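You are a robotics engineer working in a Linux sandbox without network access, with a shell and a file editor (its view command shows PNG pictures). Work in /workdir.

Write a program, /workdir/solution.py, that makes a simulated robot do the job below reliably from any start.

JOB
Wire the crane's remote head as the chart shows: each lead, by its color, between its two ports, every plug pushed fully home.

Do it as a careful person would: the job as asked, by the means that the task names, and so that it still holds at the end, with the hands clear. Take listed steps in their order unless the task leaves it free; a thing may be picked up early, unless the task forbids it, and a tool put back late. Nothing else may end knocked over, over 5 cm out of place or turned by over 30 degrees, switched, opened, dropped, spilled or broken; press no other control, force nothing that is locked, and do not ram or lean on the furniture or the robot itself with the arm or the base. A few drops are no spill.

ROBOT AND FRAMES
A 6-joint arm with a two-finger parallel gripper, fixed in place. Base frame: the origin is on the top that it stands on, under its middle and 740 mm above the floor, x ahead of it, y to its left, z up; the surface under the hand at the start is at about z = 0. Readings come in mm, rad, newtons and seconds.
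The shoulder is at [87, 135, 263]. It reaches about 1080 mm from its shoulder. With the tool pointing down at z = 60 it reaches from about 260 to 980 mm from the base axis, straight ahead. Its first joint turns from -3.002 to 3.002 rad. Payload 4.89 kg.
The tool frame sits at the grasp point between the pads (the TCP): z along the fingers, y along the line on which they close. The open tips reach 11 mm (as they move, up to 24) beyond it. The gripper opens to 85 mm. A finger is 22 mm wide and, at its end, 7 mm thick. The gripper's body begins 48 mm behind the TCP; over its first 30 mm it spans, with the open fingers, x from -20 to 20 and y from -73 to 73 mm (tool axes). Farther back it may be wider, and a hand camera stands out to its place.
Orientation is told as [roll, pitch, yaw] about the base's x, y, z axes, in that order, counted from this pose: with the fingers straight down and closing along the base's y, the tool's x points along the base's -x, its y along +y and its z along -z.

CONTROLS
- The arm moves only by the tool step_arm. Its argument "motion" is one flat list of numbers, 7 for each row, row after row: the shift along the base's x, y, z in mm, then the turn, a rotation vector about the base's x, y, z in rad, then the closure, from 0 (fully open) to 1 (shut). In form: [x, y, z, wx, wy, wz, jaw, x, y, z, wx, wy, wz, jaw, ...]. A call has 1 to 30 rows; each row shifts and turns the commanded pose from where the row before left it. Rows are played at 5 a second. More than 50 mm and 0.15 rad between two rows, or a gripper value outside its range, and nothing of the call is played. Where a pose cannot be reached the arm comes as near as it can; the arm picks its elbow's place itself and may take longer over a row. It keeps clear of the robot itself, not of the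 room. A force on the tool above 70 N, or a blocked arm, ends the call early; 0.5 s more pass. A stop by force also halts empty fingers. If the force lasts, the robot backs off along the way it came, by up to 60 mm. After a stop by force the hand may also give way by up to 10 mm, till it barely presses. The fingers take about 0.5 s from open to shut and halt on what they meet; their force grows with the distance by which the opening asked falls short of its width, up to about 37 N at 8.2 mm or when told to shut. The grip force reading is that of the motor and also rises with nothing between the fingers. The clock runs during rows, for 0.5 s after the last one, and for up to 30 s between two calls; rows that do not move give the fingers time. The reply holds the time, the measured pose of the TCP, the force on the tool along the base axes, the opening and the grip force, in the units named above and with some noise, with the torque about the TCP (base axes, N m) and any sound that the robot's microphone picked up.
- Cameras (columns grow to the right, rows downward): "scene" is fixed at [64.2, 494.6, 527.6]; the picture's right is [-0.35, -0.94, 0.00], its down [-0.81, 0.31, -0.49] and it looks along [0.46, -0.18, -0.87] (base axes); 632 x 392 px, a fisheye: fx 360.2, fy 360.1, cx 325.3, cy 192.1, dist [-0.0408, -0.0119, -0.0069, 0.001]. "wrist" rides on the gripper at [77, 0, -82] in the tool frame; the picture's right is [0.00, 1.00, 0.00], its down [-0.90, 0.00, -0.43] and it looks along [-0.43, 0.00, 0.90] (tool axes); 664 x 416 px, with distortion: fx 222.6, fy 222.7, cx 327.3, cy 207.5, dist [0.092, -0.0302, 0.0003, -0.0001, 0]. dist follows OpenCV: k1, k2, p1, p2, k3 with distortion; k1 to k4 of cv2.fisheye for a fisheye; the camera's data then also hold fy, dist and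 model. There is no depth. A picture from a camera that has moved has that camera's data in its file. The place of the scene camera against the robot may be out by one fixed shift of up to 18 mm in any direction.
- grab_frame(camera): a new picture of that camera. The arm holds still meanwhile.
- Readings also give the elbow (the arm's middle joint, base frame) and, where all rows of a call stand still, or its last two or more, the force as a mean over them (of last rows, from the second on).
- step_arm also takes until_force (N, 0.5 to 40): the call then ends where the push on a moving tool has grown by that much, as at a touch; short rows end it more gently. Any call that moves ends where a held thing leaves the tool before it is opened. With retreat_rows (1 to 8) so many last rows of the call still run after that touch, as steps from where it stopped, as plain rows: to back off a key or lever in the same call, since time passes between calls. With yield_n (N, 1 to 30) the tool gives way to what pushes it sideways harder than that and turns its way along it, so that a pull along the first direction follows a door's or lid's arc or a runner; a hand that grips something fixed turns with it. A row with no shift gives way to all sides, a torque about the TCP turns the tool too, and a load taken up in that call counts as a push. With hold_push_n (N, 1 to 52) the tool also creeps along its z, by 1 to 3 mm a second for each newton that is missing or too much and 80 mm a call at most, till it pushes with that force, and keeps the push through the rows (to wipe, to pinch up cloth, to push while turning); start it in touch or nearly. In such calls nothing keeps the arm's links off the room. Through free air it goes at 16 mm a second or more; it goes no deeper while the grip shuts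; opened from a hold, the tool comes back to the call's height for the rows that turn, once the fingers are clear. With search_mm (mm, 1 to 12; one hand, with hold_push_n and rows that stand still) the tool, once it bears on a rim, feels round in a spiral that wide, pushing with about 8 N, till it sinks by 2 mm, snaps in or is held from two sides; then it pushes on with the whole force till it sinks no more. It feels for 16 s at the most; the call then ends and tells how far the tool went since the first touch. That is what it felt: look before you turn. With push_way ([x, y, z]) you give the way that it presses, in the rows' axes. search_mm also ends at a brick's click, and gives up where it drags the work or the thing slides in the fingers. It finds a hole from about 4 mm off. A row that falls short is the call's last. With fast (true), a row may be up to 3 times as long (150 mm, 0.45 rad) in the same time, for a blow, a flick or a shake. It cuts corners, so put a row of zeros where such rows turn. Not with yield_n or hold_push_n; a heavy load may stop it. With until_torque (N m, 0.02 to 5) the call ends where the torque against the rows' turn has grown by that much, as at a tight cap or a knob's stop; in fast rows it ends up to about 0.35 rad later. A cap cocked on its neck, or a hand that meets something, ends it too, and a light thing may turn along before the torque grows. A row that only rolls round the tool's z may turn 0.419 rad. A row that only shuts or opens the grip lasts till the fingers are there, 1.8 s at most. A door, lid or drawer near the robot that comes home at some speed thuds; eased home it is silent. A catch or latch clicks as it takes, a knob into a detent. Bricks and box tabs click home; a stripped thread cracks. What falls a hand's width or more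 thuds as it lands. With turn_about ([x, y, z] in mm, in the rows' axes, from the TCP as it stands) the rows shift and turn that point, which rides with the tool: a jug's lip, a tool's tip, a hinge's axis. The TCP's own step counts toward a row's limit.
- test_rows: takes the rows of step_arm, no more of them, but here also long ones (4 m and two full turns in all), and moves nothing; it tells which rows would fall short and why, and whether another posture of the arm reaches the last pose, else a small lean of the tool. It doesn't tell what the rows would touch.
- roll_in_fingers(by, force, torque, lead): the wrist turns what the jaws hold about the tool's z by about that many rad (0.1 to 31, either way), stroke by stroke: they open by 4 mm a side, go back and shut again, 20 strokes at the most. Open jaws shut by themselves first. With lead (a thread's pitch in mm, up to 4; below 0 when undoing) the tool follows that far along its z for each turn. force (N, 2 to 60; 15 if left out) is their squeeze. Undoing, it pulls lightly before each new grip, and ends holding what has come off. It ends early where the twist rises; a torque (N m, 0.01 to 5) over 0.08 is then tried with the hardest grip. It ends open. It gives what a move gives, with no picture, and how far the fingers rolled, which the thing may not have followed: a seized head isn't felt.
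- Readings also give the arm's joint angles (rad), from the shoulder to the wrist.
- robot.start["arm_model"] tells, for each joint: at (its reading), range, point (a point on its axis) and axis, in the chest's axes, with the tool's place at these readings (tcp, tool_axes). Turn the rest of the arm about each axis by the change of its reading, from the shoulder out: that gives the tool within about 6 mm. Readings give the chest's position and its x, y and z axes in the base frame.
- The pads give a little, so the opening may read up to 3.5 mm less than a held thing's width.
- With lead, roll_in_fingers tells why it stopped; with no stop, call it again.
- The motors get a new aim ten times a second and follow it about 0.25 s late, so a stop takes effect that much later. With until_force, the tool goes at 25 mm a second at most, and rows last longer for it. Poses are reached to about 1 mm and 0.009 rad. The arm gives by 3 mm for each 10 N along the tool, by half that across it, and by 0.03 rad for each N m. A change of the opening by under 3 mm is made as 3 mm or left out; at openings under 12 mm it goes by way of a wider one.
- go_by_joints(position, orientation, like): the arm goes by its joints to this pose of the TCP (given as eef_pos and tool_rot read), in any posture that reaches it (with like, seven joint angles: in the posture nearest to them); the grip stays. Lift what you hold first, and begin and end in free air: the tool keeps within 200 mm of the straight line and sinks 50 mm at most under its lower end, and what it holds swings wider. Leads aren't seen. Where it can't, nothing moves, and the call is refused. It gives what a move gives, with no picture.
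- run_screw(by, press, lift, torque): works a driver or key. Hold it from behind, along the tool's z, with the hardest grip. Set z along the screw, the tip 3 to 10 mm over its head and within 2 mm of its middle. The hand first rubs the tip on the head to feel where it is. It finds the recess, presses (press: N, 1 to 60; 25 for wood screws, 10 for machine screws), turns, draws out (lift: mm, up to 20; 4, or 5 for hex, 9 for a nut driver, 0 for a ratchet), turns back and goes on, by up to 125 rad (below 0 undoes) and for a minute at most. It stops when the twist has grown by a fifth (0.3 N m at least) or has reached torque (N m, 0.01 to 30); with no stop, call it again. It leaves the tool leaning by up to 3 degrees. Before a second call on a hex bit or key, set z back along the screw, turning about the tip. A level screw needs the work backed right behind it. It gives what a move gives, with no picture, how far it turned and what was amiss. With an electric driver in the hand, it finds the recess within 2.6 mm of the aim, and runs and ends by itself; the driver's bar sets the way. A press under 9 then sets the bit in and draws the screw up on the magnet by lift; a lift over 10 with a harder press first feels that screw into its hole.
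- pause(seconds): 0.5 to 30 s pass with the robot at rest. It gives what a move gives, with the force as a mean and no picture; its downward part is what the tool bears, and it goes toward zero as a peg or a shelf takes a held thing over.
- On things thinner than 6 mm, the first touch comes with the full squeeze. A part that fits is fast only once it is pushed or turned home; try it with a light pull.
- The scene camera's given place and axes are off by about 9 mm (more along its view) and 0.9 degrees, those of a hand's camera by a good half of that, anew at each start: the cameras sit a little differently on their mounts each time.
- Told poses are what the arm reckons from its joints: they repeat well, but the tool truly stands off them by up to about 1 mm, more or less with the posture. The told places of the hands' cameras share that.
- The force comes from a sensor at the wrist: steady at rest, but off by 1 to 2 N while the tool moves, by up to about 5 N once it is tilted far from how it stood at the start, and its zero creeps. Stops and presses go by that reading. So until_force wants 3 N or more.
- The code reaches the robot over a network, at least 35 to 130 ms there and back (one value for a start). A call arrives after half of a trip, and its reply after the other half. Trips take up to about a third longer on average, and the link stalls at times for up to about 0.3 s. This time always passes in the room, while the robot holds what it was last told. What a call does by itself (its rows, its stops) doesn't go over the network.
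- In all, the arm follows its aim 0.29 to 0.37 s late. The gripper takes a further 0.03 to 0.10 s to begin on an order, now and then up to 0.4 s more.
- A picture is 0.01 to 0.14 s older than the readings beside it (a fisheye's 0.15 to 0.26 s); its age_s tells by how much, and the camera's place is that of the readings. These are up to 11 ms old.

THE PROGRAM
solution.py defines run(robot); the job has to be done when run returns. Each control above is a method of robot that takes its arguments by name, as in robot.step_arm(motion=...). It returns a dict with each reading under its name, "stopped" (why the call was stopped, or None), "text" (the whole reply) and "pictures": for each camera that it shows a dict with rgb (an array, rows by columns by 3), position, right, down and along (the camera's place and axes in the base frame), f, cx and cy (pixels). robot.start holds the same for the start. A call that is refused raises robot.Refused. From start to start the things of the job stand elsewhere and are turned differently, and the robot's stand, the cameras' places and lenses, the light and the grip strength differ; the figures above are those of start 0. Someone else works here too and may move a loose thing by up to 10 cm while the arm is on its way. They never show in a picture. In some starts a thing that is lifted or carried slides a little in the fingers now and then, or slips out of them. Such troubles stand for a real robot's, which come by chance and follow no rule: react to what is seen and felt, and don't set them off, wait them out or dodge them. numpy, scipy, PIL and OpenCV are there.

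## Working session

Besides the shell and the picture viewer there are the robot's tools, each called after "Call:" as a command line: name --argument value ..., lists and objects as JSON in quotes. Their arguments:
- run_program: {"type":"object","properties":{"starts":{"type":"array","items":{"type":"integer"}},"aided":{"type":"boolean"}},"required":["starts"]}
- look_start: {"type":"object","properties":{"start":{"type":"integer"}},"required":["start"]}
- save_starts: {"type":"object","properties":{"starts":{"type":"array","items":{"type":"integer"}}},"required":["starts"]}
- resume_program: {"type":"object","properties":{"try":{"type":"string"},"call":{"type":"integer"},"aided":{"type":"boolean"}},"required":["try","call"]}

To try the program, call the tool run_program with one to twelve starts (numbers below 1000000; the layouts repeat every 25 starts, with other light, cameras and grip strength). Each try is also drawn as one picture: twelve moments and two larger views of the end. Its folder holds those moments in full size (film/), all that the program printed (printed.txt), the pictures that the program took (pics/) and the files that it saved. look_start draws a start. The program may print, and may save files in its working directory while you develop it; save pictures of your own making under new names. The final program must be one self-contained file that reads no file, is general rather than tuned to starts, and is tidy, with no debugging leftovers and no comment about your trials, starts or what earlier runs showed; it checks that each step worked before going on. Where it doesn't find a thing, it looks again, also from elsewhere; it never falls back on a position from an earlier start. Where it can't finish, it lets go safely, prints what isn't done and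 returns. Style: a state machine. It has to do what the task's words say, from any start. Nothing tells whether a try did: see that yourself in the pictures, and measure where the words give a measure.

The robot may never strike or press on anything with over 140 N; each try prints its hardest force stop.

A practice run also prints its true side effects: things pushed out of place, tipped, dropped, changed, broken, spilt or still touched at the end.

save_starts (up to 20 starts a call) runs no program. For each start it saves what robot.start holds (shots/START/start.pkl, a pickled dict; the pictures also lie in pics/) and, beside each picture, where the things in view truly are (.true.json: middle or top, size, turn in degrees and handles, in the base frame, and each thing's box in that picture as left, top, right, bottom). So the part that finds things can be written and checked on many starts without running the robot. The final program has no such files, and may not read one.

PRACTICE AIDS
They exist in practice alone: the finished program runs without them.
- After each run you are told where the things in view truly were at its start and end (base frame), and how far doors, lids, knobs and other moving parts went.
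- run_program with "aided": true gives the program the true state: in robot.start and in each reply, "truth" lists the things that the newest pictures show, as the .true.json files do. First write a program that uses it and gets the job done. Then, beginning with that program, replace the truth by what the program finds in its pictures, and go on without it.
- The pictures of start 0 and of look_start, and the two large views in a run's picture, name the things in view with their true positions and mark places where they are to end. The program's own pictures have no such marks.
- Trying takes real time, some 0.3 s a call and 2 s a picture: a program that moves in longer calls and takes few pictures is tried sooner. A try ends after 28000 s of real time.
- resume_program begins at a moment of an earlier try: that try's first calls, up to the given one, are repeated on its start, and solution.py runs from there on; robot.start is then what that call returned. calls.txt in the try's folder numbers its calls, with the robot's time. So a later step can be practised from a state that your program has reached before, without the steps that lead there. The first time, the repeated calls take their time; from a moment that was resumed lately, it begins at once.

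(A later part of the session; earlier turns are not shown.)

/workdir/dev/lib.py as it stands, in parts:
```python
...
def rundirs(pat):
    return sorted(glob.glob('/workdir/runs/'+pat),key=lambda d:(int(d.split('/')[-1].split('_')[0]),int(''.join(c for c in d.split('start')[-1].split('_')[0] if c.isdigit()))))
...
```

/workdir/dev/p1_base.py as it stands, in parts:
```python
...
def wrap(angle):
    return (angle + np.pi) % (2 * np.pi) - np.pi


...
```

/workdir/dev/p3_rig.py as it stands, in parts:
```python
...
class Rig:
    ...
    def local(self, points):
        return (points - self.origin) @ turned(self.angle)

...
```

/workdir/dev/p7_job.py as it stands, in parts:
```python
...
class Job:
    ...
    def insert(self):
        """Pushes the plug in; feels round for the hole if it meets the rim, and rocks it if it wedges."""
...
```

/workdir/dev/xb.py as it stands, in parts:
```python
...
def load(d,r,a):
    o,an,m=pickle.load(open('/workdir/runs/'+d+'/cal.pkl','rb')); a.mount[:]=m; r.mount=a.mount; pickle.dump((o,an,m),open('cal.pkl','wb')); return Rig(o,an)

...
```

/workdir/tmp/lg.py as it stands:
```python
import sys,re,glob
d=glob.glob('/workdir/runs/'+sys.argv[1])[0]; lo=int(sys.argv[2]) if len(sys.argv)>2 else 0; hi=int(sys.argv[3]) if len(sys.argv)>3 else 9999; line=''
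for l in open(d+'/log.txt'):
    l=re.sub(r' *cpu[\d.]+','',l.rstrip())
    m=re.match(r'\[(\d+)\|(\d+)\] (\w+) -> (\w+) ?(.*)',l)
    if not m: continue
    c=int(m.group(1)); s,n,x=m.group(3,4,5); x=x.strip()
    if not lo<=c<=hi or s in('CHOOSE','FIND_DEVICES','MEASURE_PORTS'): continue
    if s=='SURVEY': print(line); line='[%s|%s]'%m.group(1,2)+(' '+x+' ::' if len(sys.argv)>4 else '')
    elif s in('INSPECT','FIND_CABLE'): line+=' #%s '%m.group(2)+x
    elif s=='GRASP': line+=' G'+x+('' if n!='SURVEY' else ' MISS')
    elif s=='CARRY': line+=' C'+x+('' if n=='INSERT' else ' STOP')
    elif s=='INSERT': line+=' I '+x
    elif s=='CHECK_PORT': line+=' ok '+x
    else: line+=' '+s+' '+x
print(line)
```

Call:
run_program --starts '[139,145,172,176,178,179,180,185,186,190,192,194]'

```text
start 139: the program ran to its end; ended at 750 s after 491 calls; force stops 0; side effects: none; picture: runs/042_start139/film.png
truly, at the start (base frame, mm): red lead middle [393.0, -731.0, 3.0]; red plug middle [358.0, -622.0, 7.0], turned 31.0 degrees; red plug middle [313.0, -648.0, 7.0], turned 30.0 degrees; green lead middle [394.0, -804.0, 5.0]; green plug middle [481.0, -706.0, 7.0], turned -29.0 degrees; green plug middle [437.0, -679.0, 7.0], turned -32.0 degrees; blue lead middle [426.0, -487.0, 3.0]; blue plug middle [452.0, -615.0, 7.0], turned -180.0 degrees; blue plug middle [400.0, -615.0, 7.0], turned -180.0 degrees; white lead middle [346.0, -322.0, 3.0]; white plug middle [327.0, -435.0, 7.0], turned 157.0 degrees; white plug middle [279.0, -414.0, 7.0], turned 157.0 degrees
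truly, at the end (base frame, mm): red lead middle [350.0, -802.0, 22.0]; red plug middle [241.0, -750.0, 40.0], turned 90.0 degrees; green lead middle [362.0, -614.0, 21.0]; green plug middle [239.0, -535.0, 40.0], turned 90.0 degrees; green plug middle [239.0, -690.0, 40.0], turned 90.0 degrees; blue lead middle [361.0, -552.0, 20.0]; blue plug middle [239.0, -630.0, 40.0], turned 90.0 degrees; blue plug middle [239.0, -475.0, 40.0], turned 90.0 degrees; white lead middle [349.0, -357.0, 21.0]; white plug middle [241.0, -415.0, 40.0], turned 90.0 degrees; white plug middle [241.0, -300.0, 40.0], turned 90.0 degrees
R R srch rock w:noins W W B B G G | 8 {}

start 145: the program ran to its end; ended at 787 s after 461 calls; force stops 0; side effects: none; picture: runs/042_start145/film.png
truly, at the start (base frame, mm): red lead middle [682.0, 269.0, 5.0]; red plug middle [587.0, 322.0, 7.0], turned 65.0 degrees; red plug middle [565.0, 275.0, 7.0], turned 65.0 degrees; green lead middle [816.0, 358.0, 3.0]; green plug middle [704.0, 428.0, 7.0], turned 70.0 degrees; green plug middle [686.0, 379.0, 7.0], turned 70.0 degrees; blue lead middle [330.0, 379.0, 4.0]; blue plug middle [444.0, 436.0, 7.0], turned -83.0 degrees; blue plug middle [465.0, 387.0, 7.0], turned -79.0 degrees; white lead middle [372.0, 352.0, 3.0]; white plug middle [486.0, 333.0, 7.0], turned -113.0 degrees; white plug middle [465.0, 285.0, 7.0], turned -113.0 degrees; wiring chart middle [605.0, -14.0, 183.0], turned 178.0 degrees
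truly, at the end (base frame, mm): red lead middle [741.0, 349.0, 22.0]; red plug middle [700.0, 242.0, 40.0], turned -180.0 degrees; red plug middle [805.0, 242.0, 39.0], turned -180.0 degrees; green lead middle [562.0, 362.0, 24.0]; green plug middle [640.0, 240.0, 40.0], turned 0.0 degrees; green plug middle [485.0, 240.0, 40.0], turned 0.0 degrees; blue lead middle [502.0, 362.0, 20.0]; blue plug middle [580.0, 240.0, 40.0], turned -180.0 degrees; blue plug middle [425.0, 240.0, 40.0], turned 180.0 degrees; white lead middle [307.0, 349.0, 21.0]; white plug middle [365.0, 242.0, 40.0], turned -180.0 degrees; white plug middle [250.0, 242.0, 39.0], turned 180.0 degrees
srch W W g:park R R G G B B | 8 {}

start 172: the program ran to its end; ended at 918 s after 507 calls; force stops 0; side effects: none; picture: runs/042_start172/film.png
truly, at the start (base frame, mm): red lead middle [363.0, -764.0, 3.0]; red plug middle [344.0, -647.0, 7.0], turned 36.0 degrees; red plug middle [302.0, -678.0, 7.0], turned 36.0 degrees; green lead middle [421.0, -855.0, 3.0]; green plug middle [466.0, -731.0, 7.0], turned -9.0 degrees; green plug middle [415.0, -723.0, 7.0], turned -9.0 degrees; blue lead middle [401.0, -346.0, 4.0]; blue plug middle [404.0, -478.0, 7.0], turned 170.0 degrees; blue plug middle [353.0, -469.0, 7.0], turned 168.0 degrees; white lead middle [366.0, -458.0, 3.0]; white plug middle [383.0, -572.0, 7.0], turned 175.0 degrees; white plug middle [332.0, -568.0, 7.0], turned 175.0 degrees
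truly, at the end (base frame, mm): red lead middle [347.0, -819.0, 22.0]; red plug middle [241.0, -750.0, 40.0], turned 90.0 degrees; red plug middle [241.0, -855.0, 40.0], turned 90.0 degrees; green lead middle [361.0, -611.0, 19.0]; green plug middle [239.0, -535.0, 40.0], turned 90.0 degrees; green plug middle [239.0, -690.0, 40.0], turned 90.0 degrees; blue lead middle [361.0, -550.0, 22.0]; blue plug middle [239.0, -475.0, 40.0], turned -90.0 degrees; blue plug middle [239.0, -630.0, 40.0], turned -90.0 degrees; white lead middle [349.0, -357.0, 21.0]; white plug middle [241.0, -415.0, 40.0], turned 90.0 degrees; white plug middle [241.0, -300.0, 39.0], turned 90.0 degrees
g:park R R b:park W W G G srch rock B^ B | 8 {}

start 176: the program ran to its end; ended at 856 s after 507 calls; force stops 0; side effects: none; picture: runs/042_start176/film.png
truly, at the start (base frame, mm): red lead middle [246.0, -721.0, 3.0]; red plug middle [238.0, -606.0, 7.0], turned 17.0 degrees; red plug middle [188.0, -622.0, 7.0], turned 17.0 degrees; green lead middle [394.0, -791.0, 3.0]; green plug middle [392.0, -659.0, 7.0], turned 12.0 degrees; green plug middle [341.0, -670.0, 7.0], turned 12.0 degrees; blue lead middle [323.0, -379.0, 3.0]; blue plug middle [301.0, -508.0, 7.0], turned 159.0 degrees; blue plug middle [253.0, -490.0, 7.0], turned 159.0 degrees; white lead middle [335.0, -470.0, 10.0]; white plug middle [349.0, -583.0, 7.0], turned 169.0 degrees; white plug middle [298.0, -573.0, 7.0], turned 169.0 degrees; wiring chart middle [-119.0, -570.0, 183.0], turned 90.0 degrees
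truly, at the end (base frame, mm): red lead middle [250.0, -803.0, 22.0]; red plug middle [141.0, -750.0, 40.0], turned 90.0 degrees; red plug middle [141.0, -855.0, 40.0], turned 90.0 degrees; green lead middle [262.0, -613.0, 21.0]; green plug middle [139.0, -535.0, 40.0], turned 90.0 degrees; green plug middle [139.0, -690.0, 40.0], turned 90.0 degrees; blue lead middle [260.0, -557.0, 24.0]; blue plug middle [139.0, -630.0, 40.0], turned -90.0 degrees; blue plug middle [139.0, -475.0, 40.0], turned 90.0 degrees; white lead middle [247.0, -348.0, 24.0]; white plug middle [142.0, -415.0, 40.0], turned 90.0 degrees; white plug middle [142.0, -300.0, 39.0], turned 90.0 degrees
R R b:park b:park W W G G B B | 8 {}

start 178: the program ran to its end; ended at 776 s after 495 calls; force stops 0; side effects: none; picture: runs/042_start178/film.png
truly, at the start (base frame, mm): red lead middle [757.0, -333.0, 3.0]; red plug middle [711.0, -228.0, 7.0], turned 37.0 degrees; red plug middle [669.0, -259.0, 7.0], turned 37.0 degrees; green lead middle [620.0, -215.0, 3.0]; green plug middle [559.0, -164.0, 7.0], turned 15.0 degrees; green plug middle [509.0, -177.0, 7.0], turned 15.0 degrees; blue lead middle [462.0, 38.0, 3.0]; blue plug middle [587.0, -2.0, 7.0], turned -119.0 degrees; blue plug middle [562.0, -47.0, 7.0], turned -119.0 degrees; white lead middle [552.0, -58.0, 3.0]; white plug middle [657.0, -97.0, 7.0], turned -157.0 degrees; white plug middle [609.0, -117.0, 7.0], turned -157.0 degrees
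truly, at the end (base frame, mm): red lead middle [744.0, -320.0, 22.0]; green lead middle [588.0, -164.0, 21.0]; green plug middle [477.0, -209.0, 40.0], turned 135.0 degrees; green plug middle [586.0, -319.0, 40.0], turned 135.0 degrees; blue lead middle [575.0, -133.0, 24.0]; blue plug middle [434.0, -166.0, 40.0], turned -45.0 degrees; blue plug middle [544.0, -276.0, 40.0], turned -45.0 degrees; white lead middle [393.0, 6.0, 23.0]; white plug middle [394.0, -122.0, 39.0], turned 135.0 degrees; white plug middle [313.0, -42.0, 40.0], turned 134.0 degrees
R R b:park W W srch G G b:tip rock B B | 8 {}

start 179: the program ran to its end; ended at 715 s after 461 calls; force stops 0; side effects: none; picture: runs/042_start179/film.png
truly, at the start (base frame, mm): red lead middle [827.0, 310.0, 3.0]; red plug middle [735.0, 379.0, 7.0], turned 66.0 degrees; red plug middle [714.0, 331.0, 7.0], turned 66.0 degrees; green lead middle [711.0, 384.0, 3.0]; green plug middle [582.0, 410.0, 7.0], turned 90.0 degrees; green plug middle [582.0, 358.0, 7.0], turned 90.0 degrees; blue lead middle [261.0, 356.0, 3.0]; blue plug middle [389.0, 387.0, 7.0], turned -88.0 degrees; blue plug middle [391.0, 335.0, 7.0], turned -88.0 degrees; white lead middle [400.0, 334.0, 3.0]; white plug middle [514.0, 349.0, 7.0], turned -96.0 degrees; white plug middle [509.0, 298.0, 7.0], turned -95.0 degrees
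truly, at the end (base frame, mm): red lead middle [752.0, 350.0, 22.0]; red plug middle [700.0, 241.0, 40.0], turned 180.0 degrees; red plug middle [805.0, 241.0, 40.0], turned -180.0 degrees; green lead middle [565.0, 362.0, 20.0]; green plug middle [485.0, 239.0, 40.0], turned -180.0 degrees; green plug middle [640.0, 239.0, 40.0], turned -180.0 degrees; blue lead middle [501.0, 362.0, 25.0]; blue plug middle [425.0, 239.0, 40.0], turned 0.0 degrees; blue plug middle [580.0, 239.0, 40.0], turned 0.0 degrees; white lead middle [308.0, 349.0, 21.0]; white plug middle [365.0, 242.0, 40.0], turned -180.0 degrees; white plug middle [250.0, 242.0, 39.0], turned 180.0 degrees
R R b:park W srch W G G B B | 8 {}

start 180: the program ran to its end; ended at 728 s after 454 calls; force stops 0; side effects: none; picture: runs/042_start180/film.png
truly, at the start (base frame, mm): red lead middle [679.0, 344.0, 4.0]; red plug middle [563.0, 357.0, 7.0], turned 95.0 degrees; red plug middle [571.0, 306.0, 7.0], turned 96.0 degrees; green lead middle [671.0, 359.0, 4.0]; green plug middle [581.0, 452.0, 7.0], turned 61.0 degrees; green plug middle [549.0, 409.0, 7.0], turned 53.0 degrees; blue lead middle [252.0, 334.0, 3.0]; blue plug middle [341.0, 430.0, 7.0], turned -54.0 degrees; blue plug middle [371.0, 388.0, 7.0], turned -54.0 degrees; white lead middle [347.0, 342.0, 4.0]; white plug middle [462.0, 363.0, 7.0], turned -98.0 degrees; white plug middle [455.0, 312.0, 7.0], turned -98.0 degrees; wiring chart middle [520.0, -19.0, 183.0], turned 180.0 degrees
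truly, at the end (base frame, mm): red lead middle [752.0, 350.0, 22.0]; red plug middle [700.0, 241.0, 40.0], turned -180.0 degrees; red plug middle [805.0, 241.0, 40.0], turned -180.0 degrees; green lead middle [564.0, 362.0, 20.0]; green plug middle [485.0, 239.0, 40.0], turned 180.0 degrees; green plug middle [640.0, 239.0, 40.0], turned -180.0 degrees; blue lead middle [502.0, 362.0, 26.0]; blue plug middle [425.0, 239.0, 40.0], turned 0.0 degrees; blue plug middle [580.0, 239.0, 40.0], turned 0.0 degrees; white lead middle [301.0, 349.0, 20.0]; white plug middle [365.0, 242.0, 40.0], turned -180.0 degrees; white plug middle [250.0, 242.0, 39.0], turned 180.0 degrees
R R b:park W W G G B B | 8 {}

start 185: the program ran to its end; ended at 950 s after 523 calls; force stops 0; side effects: none; picture: runs/042_start185/film.png
truly, at the start (base frame, mm): red lead middle [292.0, -830.0, 3.0]; red plug middle [319.0, -716.0, 7.0], turned -33.0 degrees; green lead middle [349.0, -708.0, 7.0]; green plug middle [333.0, -639.0, 7.0], turned -28.0 degrees; green plug middle [287.0, -614.0, 7.0], turned -28.0 degrees; blue lead middle [448.0, -297.0, 3.0]; blue plug middle [449.0, -429.0, 7.0], turned 169.0 degrees; blue plug middle [398.0, -419.0, 7.0], turned 169.0 degrees; white lead middle [387.0, -459.0, 3.0]; white plug middle [358.0, -570.0, 6.0], turned 152.0 degrees; white plug middle [312.0, -545.0, 6.0], turned 152.0 degrees
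truly, at the end (base frame, mm): red lead middle [347.0, -792.0, 21.0]; red plug middle [240.0, -750.0, 40.0], turned 90.0 degrees; red plug middle [241.0, -855.0, 40.0], turned 90.0 degrees; green lead middle [309.0, -548.0, 32.0]; green plug middle [238.0, -534.0, 40.0], turned 90.0 degrees; green plug middle [239.0, -690.0, 40.0], turned 90.0 degrees; blue lead middle [361.0, -551.0, 25.0]; blue plug middle [238.0, -475.0, 40.0], turned -90.0 degrees; blue plug middle [239.0, -630.0, 40.0], turned -90.0 degrees; white lead middle [335.0, -389.0, 20.0]; white plug middle [240.0, -415.0, 40.0], turned 90.0 degrees; white plug middle [240.0, -300.0, 39.0], turned 90.0 degrees
r:? R^ R b:park W W g:? G^ G b:tip B srch B | 8 {}

start 186: the program ran to its end; ended at 786 s after 515 calls; force stops 0; side effects: none; picture: runs/042_start186/film.png
truly, at the start (base frame, mm): red lead middle [325.0, -862.0, 4.0]; red plug middle [331.0, -747.0, 7.0], turned 9.0 degrees; red plug middle [281.0, -756.0, 7.0], turned 8.0 degrees; green lead middle [327.0, -760.0, 3.0]; green plug middle [365.0, -634.0, 7.0], turned -5.0 degrees; green plug middle [313.0, -629.0, 7.0], turned -5.0 degrees; blue lead middle [385.0, -283.0, 3.0]; blue plug middle [431.0, -406.0, 7.0], turned -171.0 degrees; blue plug middle [380.0, -414.0, 7.0], turned -171.0 degrees; white lead middle [381.0, -473.0, 3.0]; white plug middle [441.0, -573.0, 7.0], turned 174.0 degrees; white plug middle [390.0, -568.0, 7.0], turned 174.0 degrees; wiring chart middle [-19.0, -570.0, 183.0], turned 90.0 degrees
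truly, at the end (base frame, mm): red lead middle [350.0, -802.0, 22.0]; red plug middle [241.0, -750.0, 40.0], turned 90.0 degrees; red plug middle [241.0, -855.0, 40.0], turned 90.0 degrees; green lead middle [361.0, -618.0, 19.0]; green plug middle [239.0, -535.0, 40.0], turned 90.0 degrees; green plug middle [239.0, -690.0, 40.0], turned 90.0 degrees; blue lead middle [362.0, -551.0, 25.0]; blue plug middle [239.0, -475.0, 40.0], turned -90.0 degrees; blue plug middle [239.0, -630.0, 40.0], turned -90.0 degrees; white lead middle [342.0, -332.0, 21.0]; white plug middle [242.0, -415.0, 40.0], turned 90.0 degrees; white plug middle [242.0, -300.0, 39.0], turned 90.0 degrees
R R b:park W W G G b:tip B B | 8 {}

start 190: the program ran to its end; ended at 813 s after 514 calls; force stops 0; side effects: none; picture: runs/042_start190/film.png
truly, at the start (base frame, mm): red lead middle [303.0, -865.0, 3.0]; red plug middle [379.0, -778.0, 6.0], turned -28.0 degrees; red plug middle [333.0, -754.0, 6.0], turned -28.0 degrees; green lead middle [433.0, -835.0, 3.0]; green plug middle [456.0, -706.0, 7.0], turned 1.0 degrees; green plug middle [404.0, -707.0, 7.0], turned 1.0 degrees; blue lead middle [283.0, -381.0, 4.0]; blue plug middle [353.0, -484.0, 7.0], turned -146.0 degrees; blue plug middle [310.0, -513.0, 7.0], turned -146.0 degrees; white lead middle [305.0, -495.0, 3.0]; white plug middle [336.0, -606.0, 6.0], turned -178.0 degrees; white plug middle [284.0, -608.0, 6.0], turned -178.0 degrees; wiring chart middle [-19.0, -570.0, 183.0], turned 90.0 degrees
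truly, at the end (base frame, mm): red lead middle [350.0, -803.0, 22.0]; red plug middle [241.0, -750.0, 40.0], turned 90.0 degrees; red plug middle [241.0, -855.0, 40.0], turned 91.0 degrees; green lead middle [362.0, -615.0, 20.0]; green plug middle [239.0, -535.0, 40.0], turned 90.0 degrees; green plug middle [239.0, -690.0, 40.0], turned 90.0 degrees; blue lead middle [361.0, -563.0, 20.0]; blue plug middle [240.0, -630.0, 40.0], turned 90.0 degrees; blue plug middle [239.0, -475.0, 40.0], turned 90.0 degrees; white lead middle [349.0, -357.0, 21.0]; white plug middle [242.0, -415.0, 40.0], turned 90.0 degrees; white plug middle [242.0, -300.0, 40.0], turned 90.0 degrees
R srch r:noins R hook b:park srch W W G G B B | 8 {}

start 192: the program ran to its end; ended at 1003 s after 545 calls; force stops 0; side effects: none; picture: runs/042_start192/film.png
truly, at the start (base frame, mm): red lead middle [288.0, -849.0, 3.0]; red plug middle [344.0, -749.0, 7.0], turned -18.0 degrees; red plug middle [295.0, -734.0, 7.0], turned -18.0 degrees; green lead middle [430.0, -826.0, 3.0]; green plug middle [464.0, -699.0, 7.0], turned -4.0 degrees; green plug middle [412.0, -696.0, 7.0], turned -4.0 degrees; blue lead middle [414.0, -367.0, 3.0]; blue plug middle [495.0, -471.0, 7.0], turned -154.0 degrees; blue plug middle [448.0, -494.0, 7.0], turned -154.0 degrees; white lead middle [401.0, -463.0, 4.0]; white plug middle [413.0, -577.0, 7.0], turned 172.0 degrees; white plug middle [361.0, -570.0, 7.0], turned 172.0 degrees; wiring chart middle [-19.0, -570.0, 183.0], turned 90.0 degrees
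truly, at the end (base frame, mm): red lead middle [349.0, -798.0, 22.0]; red plug middle [241.0, -750.0, 40.0], turned 90.0 degrees; red plug middle [241.0, -855.0, 40.0], turned 90.0 degrees; green lead middle [344.0, -601.0, 15.0]; green plug middle [240.0, -690.0, 40.0], turned 90.0 degrees; green plug middle [239.0, -535.0, 40.0], turned 90.0 degrees; blue lead middle [362.0, -553.0, 26.0]; blue plug middle [239.0, -475.0, 40.0], turned -90.0 degrees; blue plug middle [240.0, -630.0, 40.0], turned -90.0 degrees; white lead middle [349.0, -358.0, 21.0]; white plug middle [242.0, -415.0, 40.0], turned 90.0 degrees; white plug middle [242.0, -300.0, 39.0], turned 90.0 degrees
r:? rock R^ R b:park W W g:snag G^ G B B | 8 {}

start 194: the program ran to its end; ended at 827 s after 502 calls; force stops 0; side effects: none; picture: runs/042_start194/film.png
truly, at the start (base frame, mm): blue lead middle [324.0, -346.0, 3.0]; blue plug middle [402.0, -444.0, 7.0], turned -143.0 degrees; white lead middle [371.0, -498.0, 7.0]
truly, at the end (base frame, mm): red lead middle [348.0, -800.0, 20.0]; green lead middle [361.0, -613.0, 20.0]; green plug middle [238.0, -535.0, 40.0], turned 90.0 degrees; green plug middle [239.0, -689.0, 40.0], turned 90.0 degrees; blue lead middle [359.0, -538.0, 25.0]; blue plug middle [238.0, -475.0, 40.0], turned -90.0 degrees; blue plug middle [239.0, -629.0, 40.0], turned -90.0 degrees; white lead middle [342.0, -359.0, 19.0]; white plug middle [240.0, -415.0, 40.0], turned 90.0 degrees; white plug middle [240.0, -299.0, 39.0], turned 90.0 degrees
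r:? R^ R b:park W W G G b:tip B B | 8 {}
```

```bash
cd /workdir; cat tmp/dep.py; python tmp/dep.py '042*' | cut -c1-200; python - <<'E'
import sys; sys.path.insert(0,'/workdir')
from dev.lib import *
C=Counter()
for d in rundirs('0*start*'):
    if not (os.path.exists(d+'/meta.pkl') and os.path.exists(d+'/cal.pkl')): continue
    o,a,m=pickle.load(open(d+'/cal.pkl','rb')); rig=Rig(o,a); seen={}
    for mm in pickle.load(open(d+'/meta.pkl','rb')):
        for t in mm['truth'] or []:
            if t['name'].endswith('plug'):
                u,v,z=rig.local(np.array(t['centre']))
                if abs(z-40)<3 and v<14: seen[round(u/5)]=(t['name'].split()[0],abs(wrap(np.radians(t['yaw']+90)-rig.inward))>1.5)
    for k,x in seen.items():
        C[x]+=1
        if x==('white',True): print(d)
print(C)
E
```

```text
import sys; sys.path.insert(0,'/workdir')
from dev.lib import *
from collections import defaultdict
R=defaultdict(list); shown=0
for d in sum([rundirs(p) for p in sys.argv[1:]],[]):
    o,an,m=pickle.load(open(d+'/cal.pkl','rb')); n=int(d.split('start')[-1]); an=np.round(an/(np.pi/4))*np.pi/4
    rig=Rig(np.r_[np.round(o[:2]/5)*5,0],an); meta=pickle.load(open(d+'/meta.pkl','rb')); last={}
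    for x in meta[-8:]:
        for t in x['truth'] or []:
            if t['name'].endswith('plug'):
                u,v,z=rig.local(np.array(t['centre'])); p=min(PORTS,key=lambda p:abs(p.u-u))
                if v<25 and z>30:
                    last[p]=v-16+NOSES[p.colour][0]/2
                    if not shown: print(t); shown=1
    for p,g in last.items(): R[p.colour].append((round(g,1),n,p.u))
for c,r in R.items(): print(c,sorted(Counter(float(g) for g,_,_ in r).items()),[(float(g),n,u) for g,n,u in sorted(r)[-3:]])
/workdir/runs/019_start4
/workdir/runs/019_start4
/workdir/runs/028_start13
/workdir/runs/029_start13
/workdir/runs/029_start13
/workdir/runs/037_start140
/workdir/runs/037_start140
Counter({('white', np.False_): 148, ('green', np.False_): 144, ('red', np.False_): 142, ('blue', np.False_): 128, ('blue', np.True_): 13, ('white', np.True_): 7, ('red', np.True_): 3, ('green', np.True_): 2})
```

Call:
run_program --starts '[200,202,206,207,208,209,212,213,216,218,221,223]' --aided true

```text
start 200: the program ran to its end; ended at 660 s after 453 calls; force stops 0; side effects: none; picture: runs/043_start200/film.png
truly, at the start (base frame, mm): red lead middle [781.0, 295.0, 3.0]; red plug middle [678.0, 346.0, 7.0], turned 77.0 degrees; red plug middle [666.0, 295.0, 7.0], turned 77.0 degrees; green lead middle [726.0, 426.0, 3.0]; green plug middle [598.0, 457.0, 7.0], turned 88.0 degrees; green plug middle [596.0, 405.0, 7.0], turned 88.0 degrees; blue lead middle [378.0, 549.0, 3.0]; blue plug middle [500.0, 499.0, 7.0], turned -124.0 degrees; blue plug middle [471.0, 456.0, 7.0], turned -124.0 degrees; white lead middle [336.0, 318.0, 3.0]; white plug middle [447.0, 347.0, 7.0], turned -89.0 degrees; white plug middle [449.0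, 295.0, 7.0], turned -89.0 degrees; wiring chart middle [520.0, -18.0, 183.0], turned -180.0 degrees
truly, at the end (base frame, mm): red lead middle [752.0, 350.0, 21.0]; red plug middle [700.0, 242.0, 40.0], turned -180.0 degrees; red plug middle [805.0, 242.0, 40.0], turned -180.0 degrees; green lead middle [564.0, 362.0, 19.0]; green plug middle [485.0, 240.0, 40.0], turned -180.0 degrees; green plug middle [640.0, 240.0, 40.0], turned -180.0 degrees; blue lead middle [502.0, 362.0, 21.0]; blue plug middle [580.0, 240.0, 40.0], turned -180.0 degrees; blue plug middle [425.0, 240.0, 40.0], turned 180.0 degrees; white lead middle [308.0, 349.0, 21.0]; white plug middle [365.0, 242.0, 40.0], turned -180.0 degrees; white plug middle [250.0, 242.0, 39.0], turned 180.0 degrees
R R srch W W rock G G B B | 8 {}

start 202: the program ran to its end; ended at 886 s after 534 calls; force stops 0; side effects: none; picture: runs/043_start202/film.png
truly, at the start (base frame, mm): red lead middle [760.0, 303.0, 4.0]; red plug middle [663.0, 363.0, 7.0], turned 72.0 degrees; red plug middle [645.0, 313.0, 7.0], turned 71.0 degrees; green lead middle [649.0, 358.0, 3.0]; green plug middle [538.0, 429.0, 7.0], turned 69.0 degrees; green plug middle [520.0, 380.0, 7.0], turned 69.0 degrees; blue lead middle [312.0, 393.0, 4.0]; blue plug middle [427.0, 451.0, 7.0], turned -77.0 degrees; blue plug middle [445.0, 402.0, 7.0], turned -73.0 degrees; white lead middle [270.0, 358.0, 4.0]; white plug middle [382.0, 320.0, 7.0], turned -117.0 degrees; white plug middle [352.0, 281.0, 7.0], turned -120.0 degrees; wiring chart middle [520.0, -18.0, 183.0], turned -180.0 degrees
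truly, at the end (base frame, mm): red lead middle [752.0, 350.0, 22.0]; red plug middle [700.0, 242.0, 40.0], turned 180.0 degrees; red plug middle [805.0, 242.0, 40.0], turned 180.0 degrees; green lead middle [562.0, 362.0, 20.0]; green plug middle [485.0, 240.0, 40.0], turned -180.0 degrees; green plug middle [640.0, 240.0, 40.0], turned -180.0 degrees; blue lead middle [505.0, 362.0, 20.0]; blue plug middle [580.0, 240.0, 40.0], turned -180.0 degrees; blue plug middle [425.0, 240.0, 40.0], turned 180.0 degrees; white lead middle [316.0, 349.0, 20.0]; white plug middle [365.0, 242.0, 39.0], turned -180.0 degrees; white plug middle [250.0, 242.0, 40.0], turned 180.0 degrees
R R hook W^ W G G b:snag feel-390:0 b:POPPED srch W srch B^ B | 8 {'pop': 1}

start 206: the program ran to its end; ended at 756 s after 496 calls; force stops 0; side effects: none; picture: runs/043_start206/film.png
truly, at the start (base frame, mm): red lead middle [823.0, -366.0, 3.0]; red plug middle [720.0, -315.0, 7.0], turned 77.0 degrees; red plug middle [708.0, -365.0, 7.0], turned 77.0 degrees; green lead middle [603.0, -272.0, 3.0]; green plug middle [565.0, -152.0, 7.0], turned 20.0 degrees; green plug middle [516.0, -170.0, 7.0], turned 20.0 degrees; blue lead middle [547.0, 113.0, 3.0]; blue plug middle [612.0, -1.0, 7.0], turned -162.0 degrees; blue plug middle [563.0, -17.0, 7.0], turned -162.0 degrees; white lead middle [411.0, 11.0, 3.0]; white plug middle [507.0, -53.0, 7.0], turned -137.0 degrees; white plug middle [469.0, -88.0, 7.0], turned -137.0 degrees
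truly, at the end (base frame, mm): red lead middle [744.0, -320.0, 22.0]; red plug middle [630.0, -360.0, 40.0], turned 135.0 degrees; green lead middle [612.0, -172.0, 20.0]; green plug middle [477.0, -209.0, 40.0], turned 135.0 degrees; green plug middle [586.0, -319.0, 40.0], turned 135.0 degrees; blue lead middle [575.0, -134.0, 21.0]; blue plug middle [544.0, -276.0, 40.0], turned 135.0 degrees; blue plug middle [434.0, -166.0, 40.0], turned 135.0 degrees; white lead middle [428.0, -5.0, 20.0]; white plug middle [394.0, -122.0, 39.0], turned 135.0 degrees; white plug middle [312.0, -41.0, 40.0], turned 135.0 degrees
R R srch w:noins W W srch G G B B | 8 {}

start 207: the program ran to its end; ended at 705 s after 450 calls; force stops 0; side effects: none; picture: runs/043_start207/film.png
truly, at the start (base frame, mm): red plug middle [375.0, -717.0, 7.0], turned -15.0 degrees; red plug middle [327.0, -710.0, 7.0], turned -13.0 degrees; green lead middle [370.0, -813.0, 4.0]; green plug middle [472.0, -736.0, 7.0], turned -39.0 degrees; green plug middle [435.0, -694.0, 7.0], turned -36.0 degrees; blue lead middle [460.0, -382.0, 3.0]; blue plug middle [403.0, -501.0, 7.0], turned 142.0 degrees; blue plug middle [361.0, -469.0, 7.0], turned 142.0 degrees; white lead middle [296.0, -454.0, 3.0]; white plug middle [351.0, -555.0, 7.0], turned -165.0 degrees; white plug middle [301.0, -569.0, 7.0], turned -165.0 degrees
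truly, at the end (base frame, mm): red lead middle [348.0, -797.0, 29.0]; green lead middle [361.0, -619.0, 19.0]; green plug middle [239.0, -535.0, 40.0], turned 90.0 degrees; green plug middle [239.0, -690.0, 40.0], turned 90.0 degrees; blue lead middle [362.0, -552.0, 21.0]; blue plug middle [239.0, -630.0, 40.0], turned 90.0 degrees; blue plug middle [239.0, -475.0, 40.0], turned 90.0 degrees; white lead middle [349.0, -356.0, 21.0]; white plug middle [241.0, -415.0, 40.0], turned 90.0 degrees; white plug middle [241.0, -300.0, 39.0], turned 90.0 degrees
hook R^ R W W G G B B | 8 {}

start 208: the program ran to its end; ended at 703 s after 451 calls; force stops 0; side effects: none; picture: runs/043_start208/film.png
truly, at the start (base frame, mm): red lead middle [385.0, -827.0, 3.0]; red plug middle [364.0, -714.0, 7.0], turned 23.0 degrees; red plug middle [317.0, -734.0, 7.0], turned 23.0 degrees; green lead middle [275.0, -685.0, 5.0]; green plug middle [340.0, -577.0, 7.0], turned -28.0 degrees; green plug middle [294.0, -553.0, 7.0], turned -28.0 degrees; blue lead middle [405.0, -417.0, 4.0]; blue plug middle [499.0, -508.0, 7.0], turned -145.0 degrees; blue plug middle [457.0, -538.0, 7.0], turned -146.0 degrees; white lead middle [356.0, -378.0, 4.0]; white plug middle [345.0, -492.0, 7.0], turned 163.0 degrees; white plug middle [296.0, -475.0, 7.0], turned 161.0 degrees; wiring chart middle [-23.0, -585.0, 183.0], turned 90.0 degrees
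truly, at the end (base frame, mm): red lead middle [350.0, -802.0, 22.0]; red plug middle [241.0, -750.0, 40.0], turned 90.0 degrees; red plug middle [241.0, -855.0, 40.0], turned 90.0 degrees; green lead middle [362.0, -609.0, 20.0]; green plug middle [239.0, -535.0, 40.0], turned 90.0 degrees; green plug middle [239.0, -690.0, 40.0], turned 90.0 degrees; blue lead middle [362.0, -550.0, 21.0]; blue plug middle [239.0, -630.0, 40.0], turned 90.0 degrees; blue plug middle [239.0, -475.0, 40.0], turned 90.0 degrees; white lead middle [348.0, -358.0, 19.0]; white plug middle [242.0, -415.0, 40.0], turned 90.0 degrees; white plug middle [242.0, -300.0, 40.0], turned 90.0 degrees
R R hook W^ W srch G G B B | 8 {}

start 209: the program ran to its end; ended at 739 s after 450 calls; force stops 0; side effects: none; picture: runs/043_start209/film.png
truly, at the start (base frame, mm): red lead middle [259.0, -840.0, 12.0]; red plug middle [317.0, -756.0, 6.0], turned -37.0 degrees; red plug middle [276.0, -724.0, 6.0], turned -37.0 degrees; green lead middle [370.0, -769.0, 3.0]; green plug middle [462.0, -676.0, 7.0], turned -33.0 degrees; green plug middle [419.0, -647.0, 7.0], turned -33.0 degrees; blue lead middle [396.0, -440.0, 3.0]; blue plug middle [335.0, -504.0, 7.0], turned 170.0 degrees; blue plug middle [284.0, -495.0, 7.0], turned 170.0 degrees; white lead middle [359.0, -318.0, 3.0]; white plug middle [358.0, -433.0, 6.0], turned 166.0 degrees; white plug middle [308.0, -421.0, 6.0], turned 166.0 degrees; wiring chart middle [-19.0, -570.0, 183.0], turned 90.0 degrees
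truly, at the end (base frame, mm): red lead middle [347.0, -788.0, 22.0]; red plug middle [241.0, -750.0, 40.0], turned 90.0 degrees; red plug middle [241.0, -855.0, 40.0], turned 39.0 degrees; green lead middle [361.0, -617.0, 19.0]; green plug middle [239.0, -535.0, 40.0], turned 90.0 degrees; green plug middle [239.0, -690.0, 40.0], turned 90.0 degrees; blue lead middle [267.0, -590.0, 27.0]; blue plug middle [239.0, -630.0, 40.0], turned 90.0 degrees; blue plug middle [240.0, -475.0, 40.0], turned 90.0 degrees; white lead middle [349.0, -357.0, 21.0]; white plug middle [242.0, -415.0, 40.0], turned 90.0 degrees; white plug middle [242.0, -300.0, 40.0], turned 90.0 degrees
hook R^ R W W srch rock B B G G | 8 {}

start 212: the program ran to its end; ended at 796 s after 491 calls; force stops 0; side effects: none; picture: runs/043_start212/film.png
truly, at the start (base frame, mm): red lead middle [189.0, -778.0, 3.0]; red plug middle [256.0, -686.0, 7.0], turned -26.0 degrees; red plug middle [209.0, -663.0, 7.0], turned -26.0 degrees; green lead middle [295.0, -681.0, 3.0]; green plug middle [319.0, -554.0, 7.0], turned -4.0 degrees; green plug middle [268.0, -551.0, 7.0], turned -4.0 degrees; blue lead middle [436.0, -482.0, 3.0]; blue plug middle [428.0, -613.0, 7.0], turned 165.0 degrees; blue plug middle [377.0, -599.0, 7.0], turned 165.0 degrees; white lead middle [223.0, -293.0, 3.0]; white plug middle [224.0, -408.0, 7.0], turned 167.0 degrees; white plug middle [173.0, -397.0, 7.0], turned 167.0 degrees
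truly, at the end (base frame, mm): red lead middle [250.0, -798.0, 21.0]; red plug middle [141.0, -750.0, 40.0], turned 90.0 degrees; red plug middle [141.0, -855.0, 39.0], turned 90.0 degrees; green lead middle [262.0, -609.0, 21.0]; green plug middle [140.0, -535.0, 40.0], turned 90.0 degrees; green plug middle [140.0, -690.0, 40.0], turned 90.0 degrees; blue lead middle [262.0, -552.0, 21.0]; blue plug middle [139.0, -630.0, 40.0], turned 90.0 degrees; blue plug middle [140.0, -475.0, 40.0], turned 90.0 degrees; white lead middle [249.0, -357.0, 21.0]; white plug middle [142.0, -415.0, 40.0], turned 90.0 degrees; white plug middle [142.0, -300.0, 40.0], turned 90.0 degrees
R R srch rock w:noins W W G G B B | 8 {}

start 213: the program ran to its end; ended at 965 s after 598 calls; force stops 0; side effects: none; picture: runs/043_start213/film.png
truly, at the start (base frame, mm): red lead middle [330.0, -723.0, 3.0]; red plug middle [362.0, -613.0, 7.0], turned -3.0 degrees; red plug middle [310.0, -610.0, 7.0], turned -3.0 degrees; green lead middle [520.0, -769.0, 3.0]; green plug middle [493.0, -640.0, 7.0], turned 23.0 degrees; green plug middle [445.0, -661.0, 7.0], turned 23.0 degrees; blue lead middle [393.0, -356.0, 4.0]; blue plug middle [362.0, -477.0, 7.0], turned 150.0 degrees; blue plug middle [323.0, -471.0, 7.0], turned 160.0 degrees; white lead middle [434.0, -450.0, 5.0]; white plug middle [468.0, -565.0, 7.0], turned -175.0 degrees; white plug middle [416.0, -557.0, 7.0], turned -173.0 degrees; wiring chart middle [-19.0, -570.0, 183.0], turned 90.0 degrees
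truly, at the end (base frame, mm): red lead middle [350.0, -801.0, 22.0]; red plug middle [241.0, -750.0, 40.0], turned 90.0 degrees; red plug middle [241.0, -855.0, 40.0], turned 91.0 degrees; green lead middle [361.0, -615.0, 18.0]; green plug middle [239.0, -535.0, 40.0], turned 90.0 degrees; green plug middle [239.0, -690.0, 40.0], turned 90.0 degrees; blue lead middle [362.0, -552.0, 21.0]; blue plug middle [239.0, -630.0, 40.0], turned 90.0 degrees; blue plug middle [239.0, -475.0, 40.0], turned 90.0 degrees; white lead middle [348.0, -352.0, 18.0]; white plug middle [242.0, -415.0, 39.0], turned 90.0 degrees; white plug middle [242.0, -300.0, 39.0], turned 90.0 degrees
R R hook W^ feel-390:0 w:tug w:mv w:snag w:tug w:mv W G g:snag g:tug g:mv G B B | 8 {}

start 216: the program ran to its end; ended at 777 s after 495 calls; force stops 0; side effects: none; picture: runs/043_start216/film.png
truly, at the start (base frame, mm): red lead middle [279.0, -851.0, 3.0]; red plug middle [296.0, -737.0, 7.0], turned 4.0 degrees; red plug middle [244.0, -741.0, 7.0], turned 4.0 degrees; green lead middle [293.0, -686.0, 3.0]; green plug middle [291.0, -590.0, 7.0], turned -24.0 degrees; green plug middle [243.0, -569.0, 7.0], turned -24.0 degrees; blue lead middle [419.0, -366.0, 3.0]; blue plug middle [409.0, -497.0, 7.0], turned 164.0 degrees; blue plug middle [359.0, -483.0, 7.0], turned 164.0 degrees; white lead middle [282.0, -395.0, 3.0]; white plug middle [308.0, -507.0, 7.0], turned 180.0 degrees; white plug middle [256.0, -506.0, 7.0], turned 180.0 degrees
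truly, at the end (base frame, mm): red lead middle [298.0, -802.0, 22.0]; red plug middle [189.0, -750.0, 40.0], turned 90.0 degrees; red plug middle [189.0, -855.0, 40.0], turned 90.0 degrees; green lead middle [301.0, -585.0, 20.0]; green plug middle [187.0, -535.0, 40.0], turned 90.0 degrees; green plug middle [187.0, -690.0, 40.0], turned 90.0 degrees; blue lead middle [310.0, -552.0, 21.0]; blue plug middle [187.0, -630.0, 40.0], turned 90.0 degrees; blue plug middle [187.0, -475.0, 40.0], turned 90.0 degrees; white lead middle [297.0, -358.0, 21.0]; white plug middle [189.0, -415.0, 40.0], turned 90.0 degrees; white plug middle [189.0, -300.0, 40.0], turned 90.0 degrees
R R srch w:noins W W srch G G B B | 8 {}

start 218: the program ran to its end; ended at 729 s after 493 calls; force stops 0; side effects: none; picture: runs/043_start218/film.png
truly, at the start (base frame, mm): red lead middle [787.0, -411.0, 3.0]; red plug middle [708.0, -327.0, 7.0], turned 56.0 degrees; red plug middle [679.0, -370.0, 7.0], turned 56.0 degrees; green lead middle [846.0, -283.0, 3.0]; green plug middle [784.0, -167.0, 7.0], turned 39.0 degrees; green plug middle [744.0, -200.0, 7.0], turned 39.0 degrees; blue lead middle [668.0, 53.0, 3.0]; blue plug middle [722.0, -67.0, 7.0], turned -167.0 degrees; blue plug middle [672.0, -79.0, 7.0], turned -167.0 degrees; white lead middle [508.0, -57.0, 3.0]; white plug middle [616.0, -96.0, 7.0], turned -123.0 degrees; white plug middle [588.0, -140.0, 7.0], turned -123.0 degrees
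truly, at the end (base frame, mm): red lead middle [745.0, -322.0, 22.0]; red plug middle [630.0, -360.0, 40.0], turned 135.0 degrees; red plug middle [705.0, -434.0, 40.0], turned 135.0 degrees; green lead middle [620.0, -179.0, 20.0]; green plug middle [477.0, -209.0, 40.0], turned 135.0 degrees; green plug middle [587.0, -319.0, 40.0], turned 135.0 degrees; blue lead middle [576.0, -134.0, 21.0]; blue plug middle [544.0, -276.0, 40.0], turned 135.0 degrees; blue plug middle [435.0, -166.0, 40.0], turned 135.0 degrees; white lead middle [429.0, -6.0, 20.0]; white plug middle [394.0, -123.0, 39.0], turned 135.0 degrees; white plug middle [312.0, -42.0, 40.0], turned 135.0 degrees
R R srch w:noins W W G G B B | 8 {}

start 221: the program ran to its end; ended at 902 s after 495 calls; force stops 0; side effects: none; picture: runs/043_start221/film.png
truly, at the start (base frame, mm): red lead middle [766.0, 287.0, 3.0]; red plug middle [664.0, 335.0, 7.0], turned 75.0 degrees; red plug middle [650.0, 285.0, 7.0], turned 75.0 degrees; green lead middle [691.0, 365.0, 3.0]; green plug middle [586.0, 436.0, 7.0], turned 59.0 degrees; green plug middle [559.0, 391.0, 7.0], turned 59.0 degrees; blue lead middle [291.0, 346.0, 4.0]; blue plug middle [374.0, 446.0, 7.0], turned -55.0 degrees; blue plug middle [409.0, 407.0, 7.0], turned -50.0 degrees; white lead middle [264.0, 309.0, 6.0]; white plug middle [378.0, 339.0, 7.0], turned -84.0 degrees; white plug middle [373.0, 286.0, 7.0], turned -86.0 degrees
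truly, at the end (base frame, mm): red lead middle [748.0, 349.0, 20.0]; green lead middle [582.0, 285.0, 20.0]; green plug middle [640.0, 240.0, 40.0], turned 180.0 degrees; green plug middle [485.0, 240.0, 40.0], turned 180.0 degrees; blue lead middle [504.0, 361.0, 18.0]; blue plug middle [580.0, 240.0, 40.0], turned -180.0 degrees; blue plug middle [425.0, 240.0, 40.0], turned 180.0 degrees; white lead middle [308.0, 349.0, 19.0]; white plug middle [365.0, 242.0, 40.0], turned -180.0 degrees; white plug middle [250.0, 242.0, 40.0], turned -180.0 degrees
r:miss r:? srch rock R^ R hook srch W^ W G^ G b:? B^ B | 8 {}

start 223: the program ran to its end; ended at 655 s after 441 calls; force stops 0; side effects: none; picture: runs/043_start223/film.png
truly, at the start (base frame, mm): red lead middle [394.0, -838.0, 4.0]; red plug middle [383.0, -723.0, 7.0], turned 18.0 degrees; red plug middle [333.0, -740.0, 7.0], turned 19.0 degrees; green lead middle [409.0, -764.0, 3.0]; green plug middle [406.0, -632.0, 7.0], turned 14.0 degrees; green plug middle [355.0, -646.0, 7.0], turned 9.0 degrees; blue lead middle [457.0, -489.0, 3.0]; blue plug middle [547.0, -586.0, 7.0], turned -149.0 degrees; blue plug middle [502.0, -613.0, 7.0], turned -149.0 degrees; white lead middle [320.0, -420.0, 3.0]; white plug middle [365.0, -526.0, 7.0], turned -170.0 degrees; white plug middle [314.0, -535.0, 7.0], turned -170.0 degrees; wiring chart middle [-19.0, -570.0, 183.0], turned 90.0 degrees
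truly, at the end (base frame, mm): red lead middle [350.0, -802.0, 22.0]; green lead middle [361.0, -614.0, 20.0]; green plug middle [239.0, -535.0, 40.0], turned 90.0 degrees; green plug middle [239.0, -690.0, 40.0], turned 90.0 degrees; blue lead middle [362.0, -552.0, 21.0]; blue plug middle [239.0, -630.0, 40.0], turned 90.0 degrees; blue plug middle [239.0, -475.0, 40.0], turned 90.0 degrees; white lead middle [349.0, -357.0, 21.0]; white plug middle [241.0, -415.0, 40.0], turned 90.0 degrees; white plug middle [241.0, -300.0, 40.0], turned 90.0 degrees
R R W W G G B B | 8 {}
```

```bash
cd /workdir && for r in 043_start200 043_start206 043_start212 043_start216 043_start218 043_start208 043_start209 043_start221 043_start202; do python tmp/lg.py $r | grep -E "srch|r[0-9]" | cut -c1-290; done; python tmp/dep.py '043*' | cut -c1-200 | tail -4
```

```text
[112|35] #39 W(-196,64,7) h91 m0.84 >-390 {L0 r-13 b4 op36 sw-91 f46 c21} Gw22.0 C(0.4,0.6,-1.8) p0 I 10.8:-0 8.8:3 8.7:10 srch6.0 -2.3:12(-0,-7) ok 
[196|54] #58 G(-37,175,7) h-92 m0.87 >0 {FL-33 b0 op30 sw92 f0 c57} Gw15.2 C(0.5,-0.3,-2.6) p10 I 9.6:8 9.0:12 7.3:14 7.2:20 r4.7 r0.5S r0.4S ok 
[117|36] #40 W(-250,88,6) h88 m0.90 >-390 {L20 r-13 b2 op36 sw-88 f0 c23} Gw21.6 C(0.1,1.4,-2.3) p0 y4 I 10.5:-0 9.0:4 8.7:10 srch-7.5 -7.6:8 PUT_DOWN to(-345,122)
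[245|64] #68 G(-148,61,7) h-114 m0.86 >0 {FL0 r-7 b4 op30 sw114 f0 c6} Gw15.3 C(1.1,0.1,-0.4) p1 I 14.2:-0 12.2:1 11.2:6 11.2:14 srch6.2 1.1:16 ok 
[114|35] #39 W(-298,43,6) h76 m0.88 >-390 {L20 r-13 b2 op36 sw-76 f0 c6} Gw22.1 C(1.0,2.2,-2.1) p1 y4 I 10.8:0 9.0:3 8.9:12 srch-1.5 -3.7:6 r-6.9 r-7.6 PUT_DOWN to(-412,103)
[114|35] #39 W(-188,77,6) h89 m0.85 >-390 {L0 r-13 b4 op36 sw-89 f55 c30} Gw22.0 C(-0.7,0.6,-1.7) p0 I 10.8:-0 9.0:1 8.9:12 srch7.2 7.1:9 7.1:17 PUT_DOWN to(-404,90)
[238|63] #68 G(-114,62,7) h-114 m0.88 >0 {FL0 r-7 b4 op30 sw114 f0 c7} Gw15.5 C(1.1,-0.3,-0.2) p0 I 15.2:0 12.4:2 11.2:4 11.3:12 srch5.8 1.2:14S ok 
[113|35] #39 W(-130,136,7) h101 m0.85 p0 >-390 {L20 r-13 b2 op36 sw-101 f0 c3} Gw22.1 C(-0.0,0.6,-1.2) p0 y4 I 11.0:0 8.0:1 7.9:7 7.7:14 srch-7.2 -7.3:8 PUT_DOWN to(-383,92)
[197|57] #61 G(-131,60,8) h-118 m0.88 >0 {FL0 r-7 b4 op30 sw118 f0 c6} Gw15.5 C(0.8,-0.6,-0.4) p0 I 14.7:-0 12.0:1 10.7:6 10.7:11 srch5.3 0.4:13S ok 
[195|54] #58 B(-202,55,7) h79 m0.81 >-215 {FL-33 r19 b4 op24 sw-79 f5 c4} Gw16.3 C(1.3,3.0,-2.0) p-1 y8 I 14.6:-0 14.4:5 14.1:13 srch5.6 5.4:14 5.3:20 r4.6 r1.0S r-0.1S ok 
[57|24] #28 R(10,48,7) h-104 m0.80 >165 {none of 216} #31 R(29,103,6) h-105 m0.86 p-5 ERR(0,0,-2) dy-0 tp0 >60 HIGH {FL-18 b2 op28 sw105 f79 c25} Gw13.1 Clane(-120,312)>(60,98) (1.3,-0.1,0.3) p10 I 11.8:-0 10.2:4 10.2:9 srch6.7 6.8:7 6.8:11 6.3:16 5.6:21 r1.2S r0.7S ok 
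[149|46] #50 W(-266,108,7) h96 m0.93 >-275 HIGH {L0 b4 op30 sw-96 f49 c26} Gw21.1 Clane(-135,333)>(-275,90) (-0.4,-0.2,-3.4) p4 I 10.2:0 9.0:5 9.0:13 srch4.6 -0.3:18 ok 
[319|89] #92 W(-347,46,7) h-33 m0.77 ERR(1,2,-3) dy2 tp6 >-390 {L20 b-1 hi op36 sw33 f52 c3} Gw21.6 C(-2.0,0.2,3.4) p6 I 10.1:-0 8.1:0 7.0:3 6.9:12 srch3.2 -2.4:15 ok 
[361|98] #102 B(-250,213,7) h129 m0.84 >-60 HIGH {L20 r-7 b6 op30 sw-129 f60 c5} Gw15.6 Clane(-200,343)>(-60,100) (0.9,1.3,-1.3) p0 I 14.2:-0 12.7:3 11.5:5 11.2:13 srch6.2 0.7:12 ok 
red [(-2.0, 2), (-0.4, 3), (-0.0, 12), (0.3, 1), (1.0, 6)] [(1.0, 202, 165), (1.0, 221, 60), (1.0, 221, 165)]
green [(-2.5, 2), (-1.0, 1), (-0.5, 10), (-0.3, 3), (0.5, 8)] [(0.5, 212, 0), (0.5, 221, -155), (0.5, 221, 0)]
blue [(-2.5, 2), (-0.5, 10), (-0.3, 3), (0.4, 1), (0.5, 8)] [(0.5, 212, -215), (0.5, 221, -215), (0.5, 221, -60)]
white [(-2.5, 2), (-0.9, 1), (-0.5, 4), (-0.2, 2), (0.5, 15)] [(0.5, 213, -275), (0.5, 221, -390), (0.5, 221, -275)]
```

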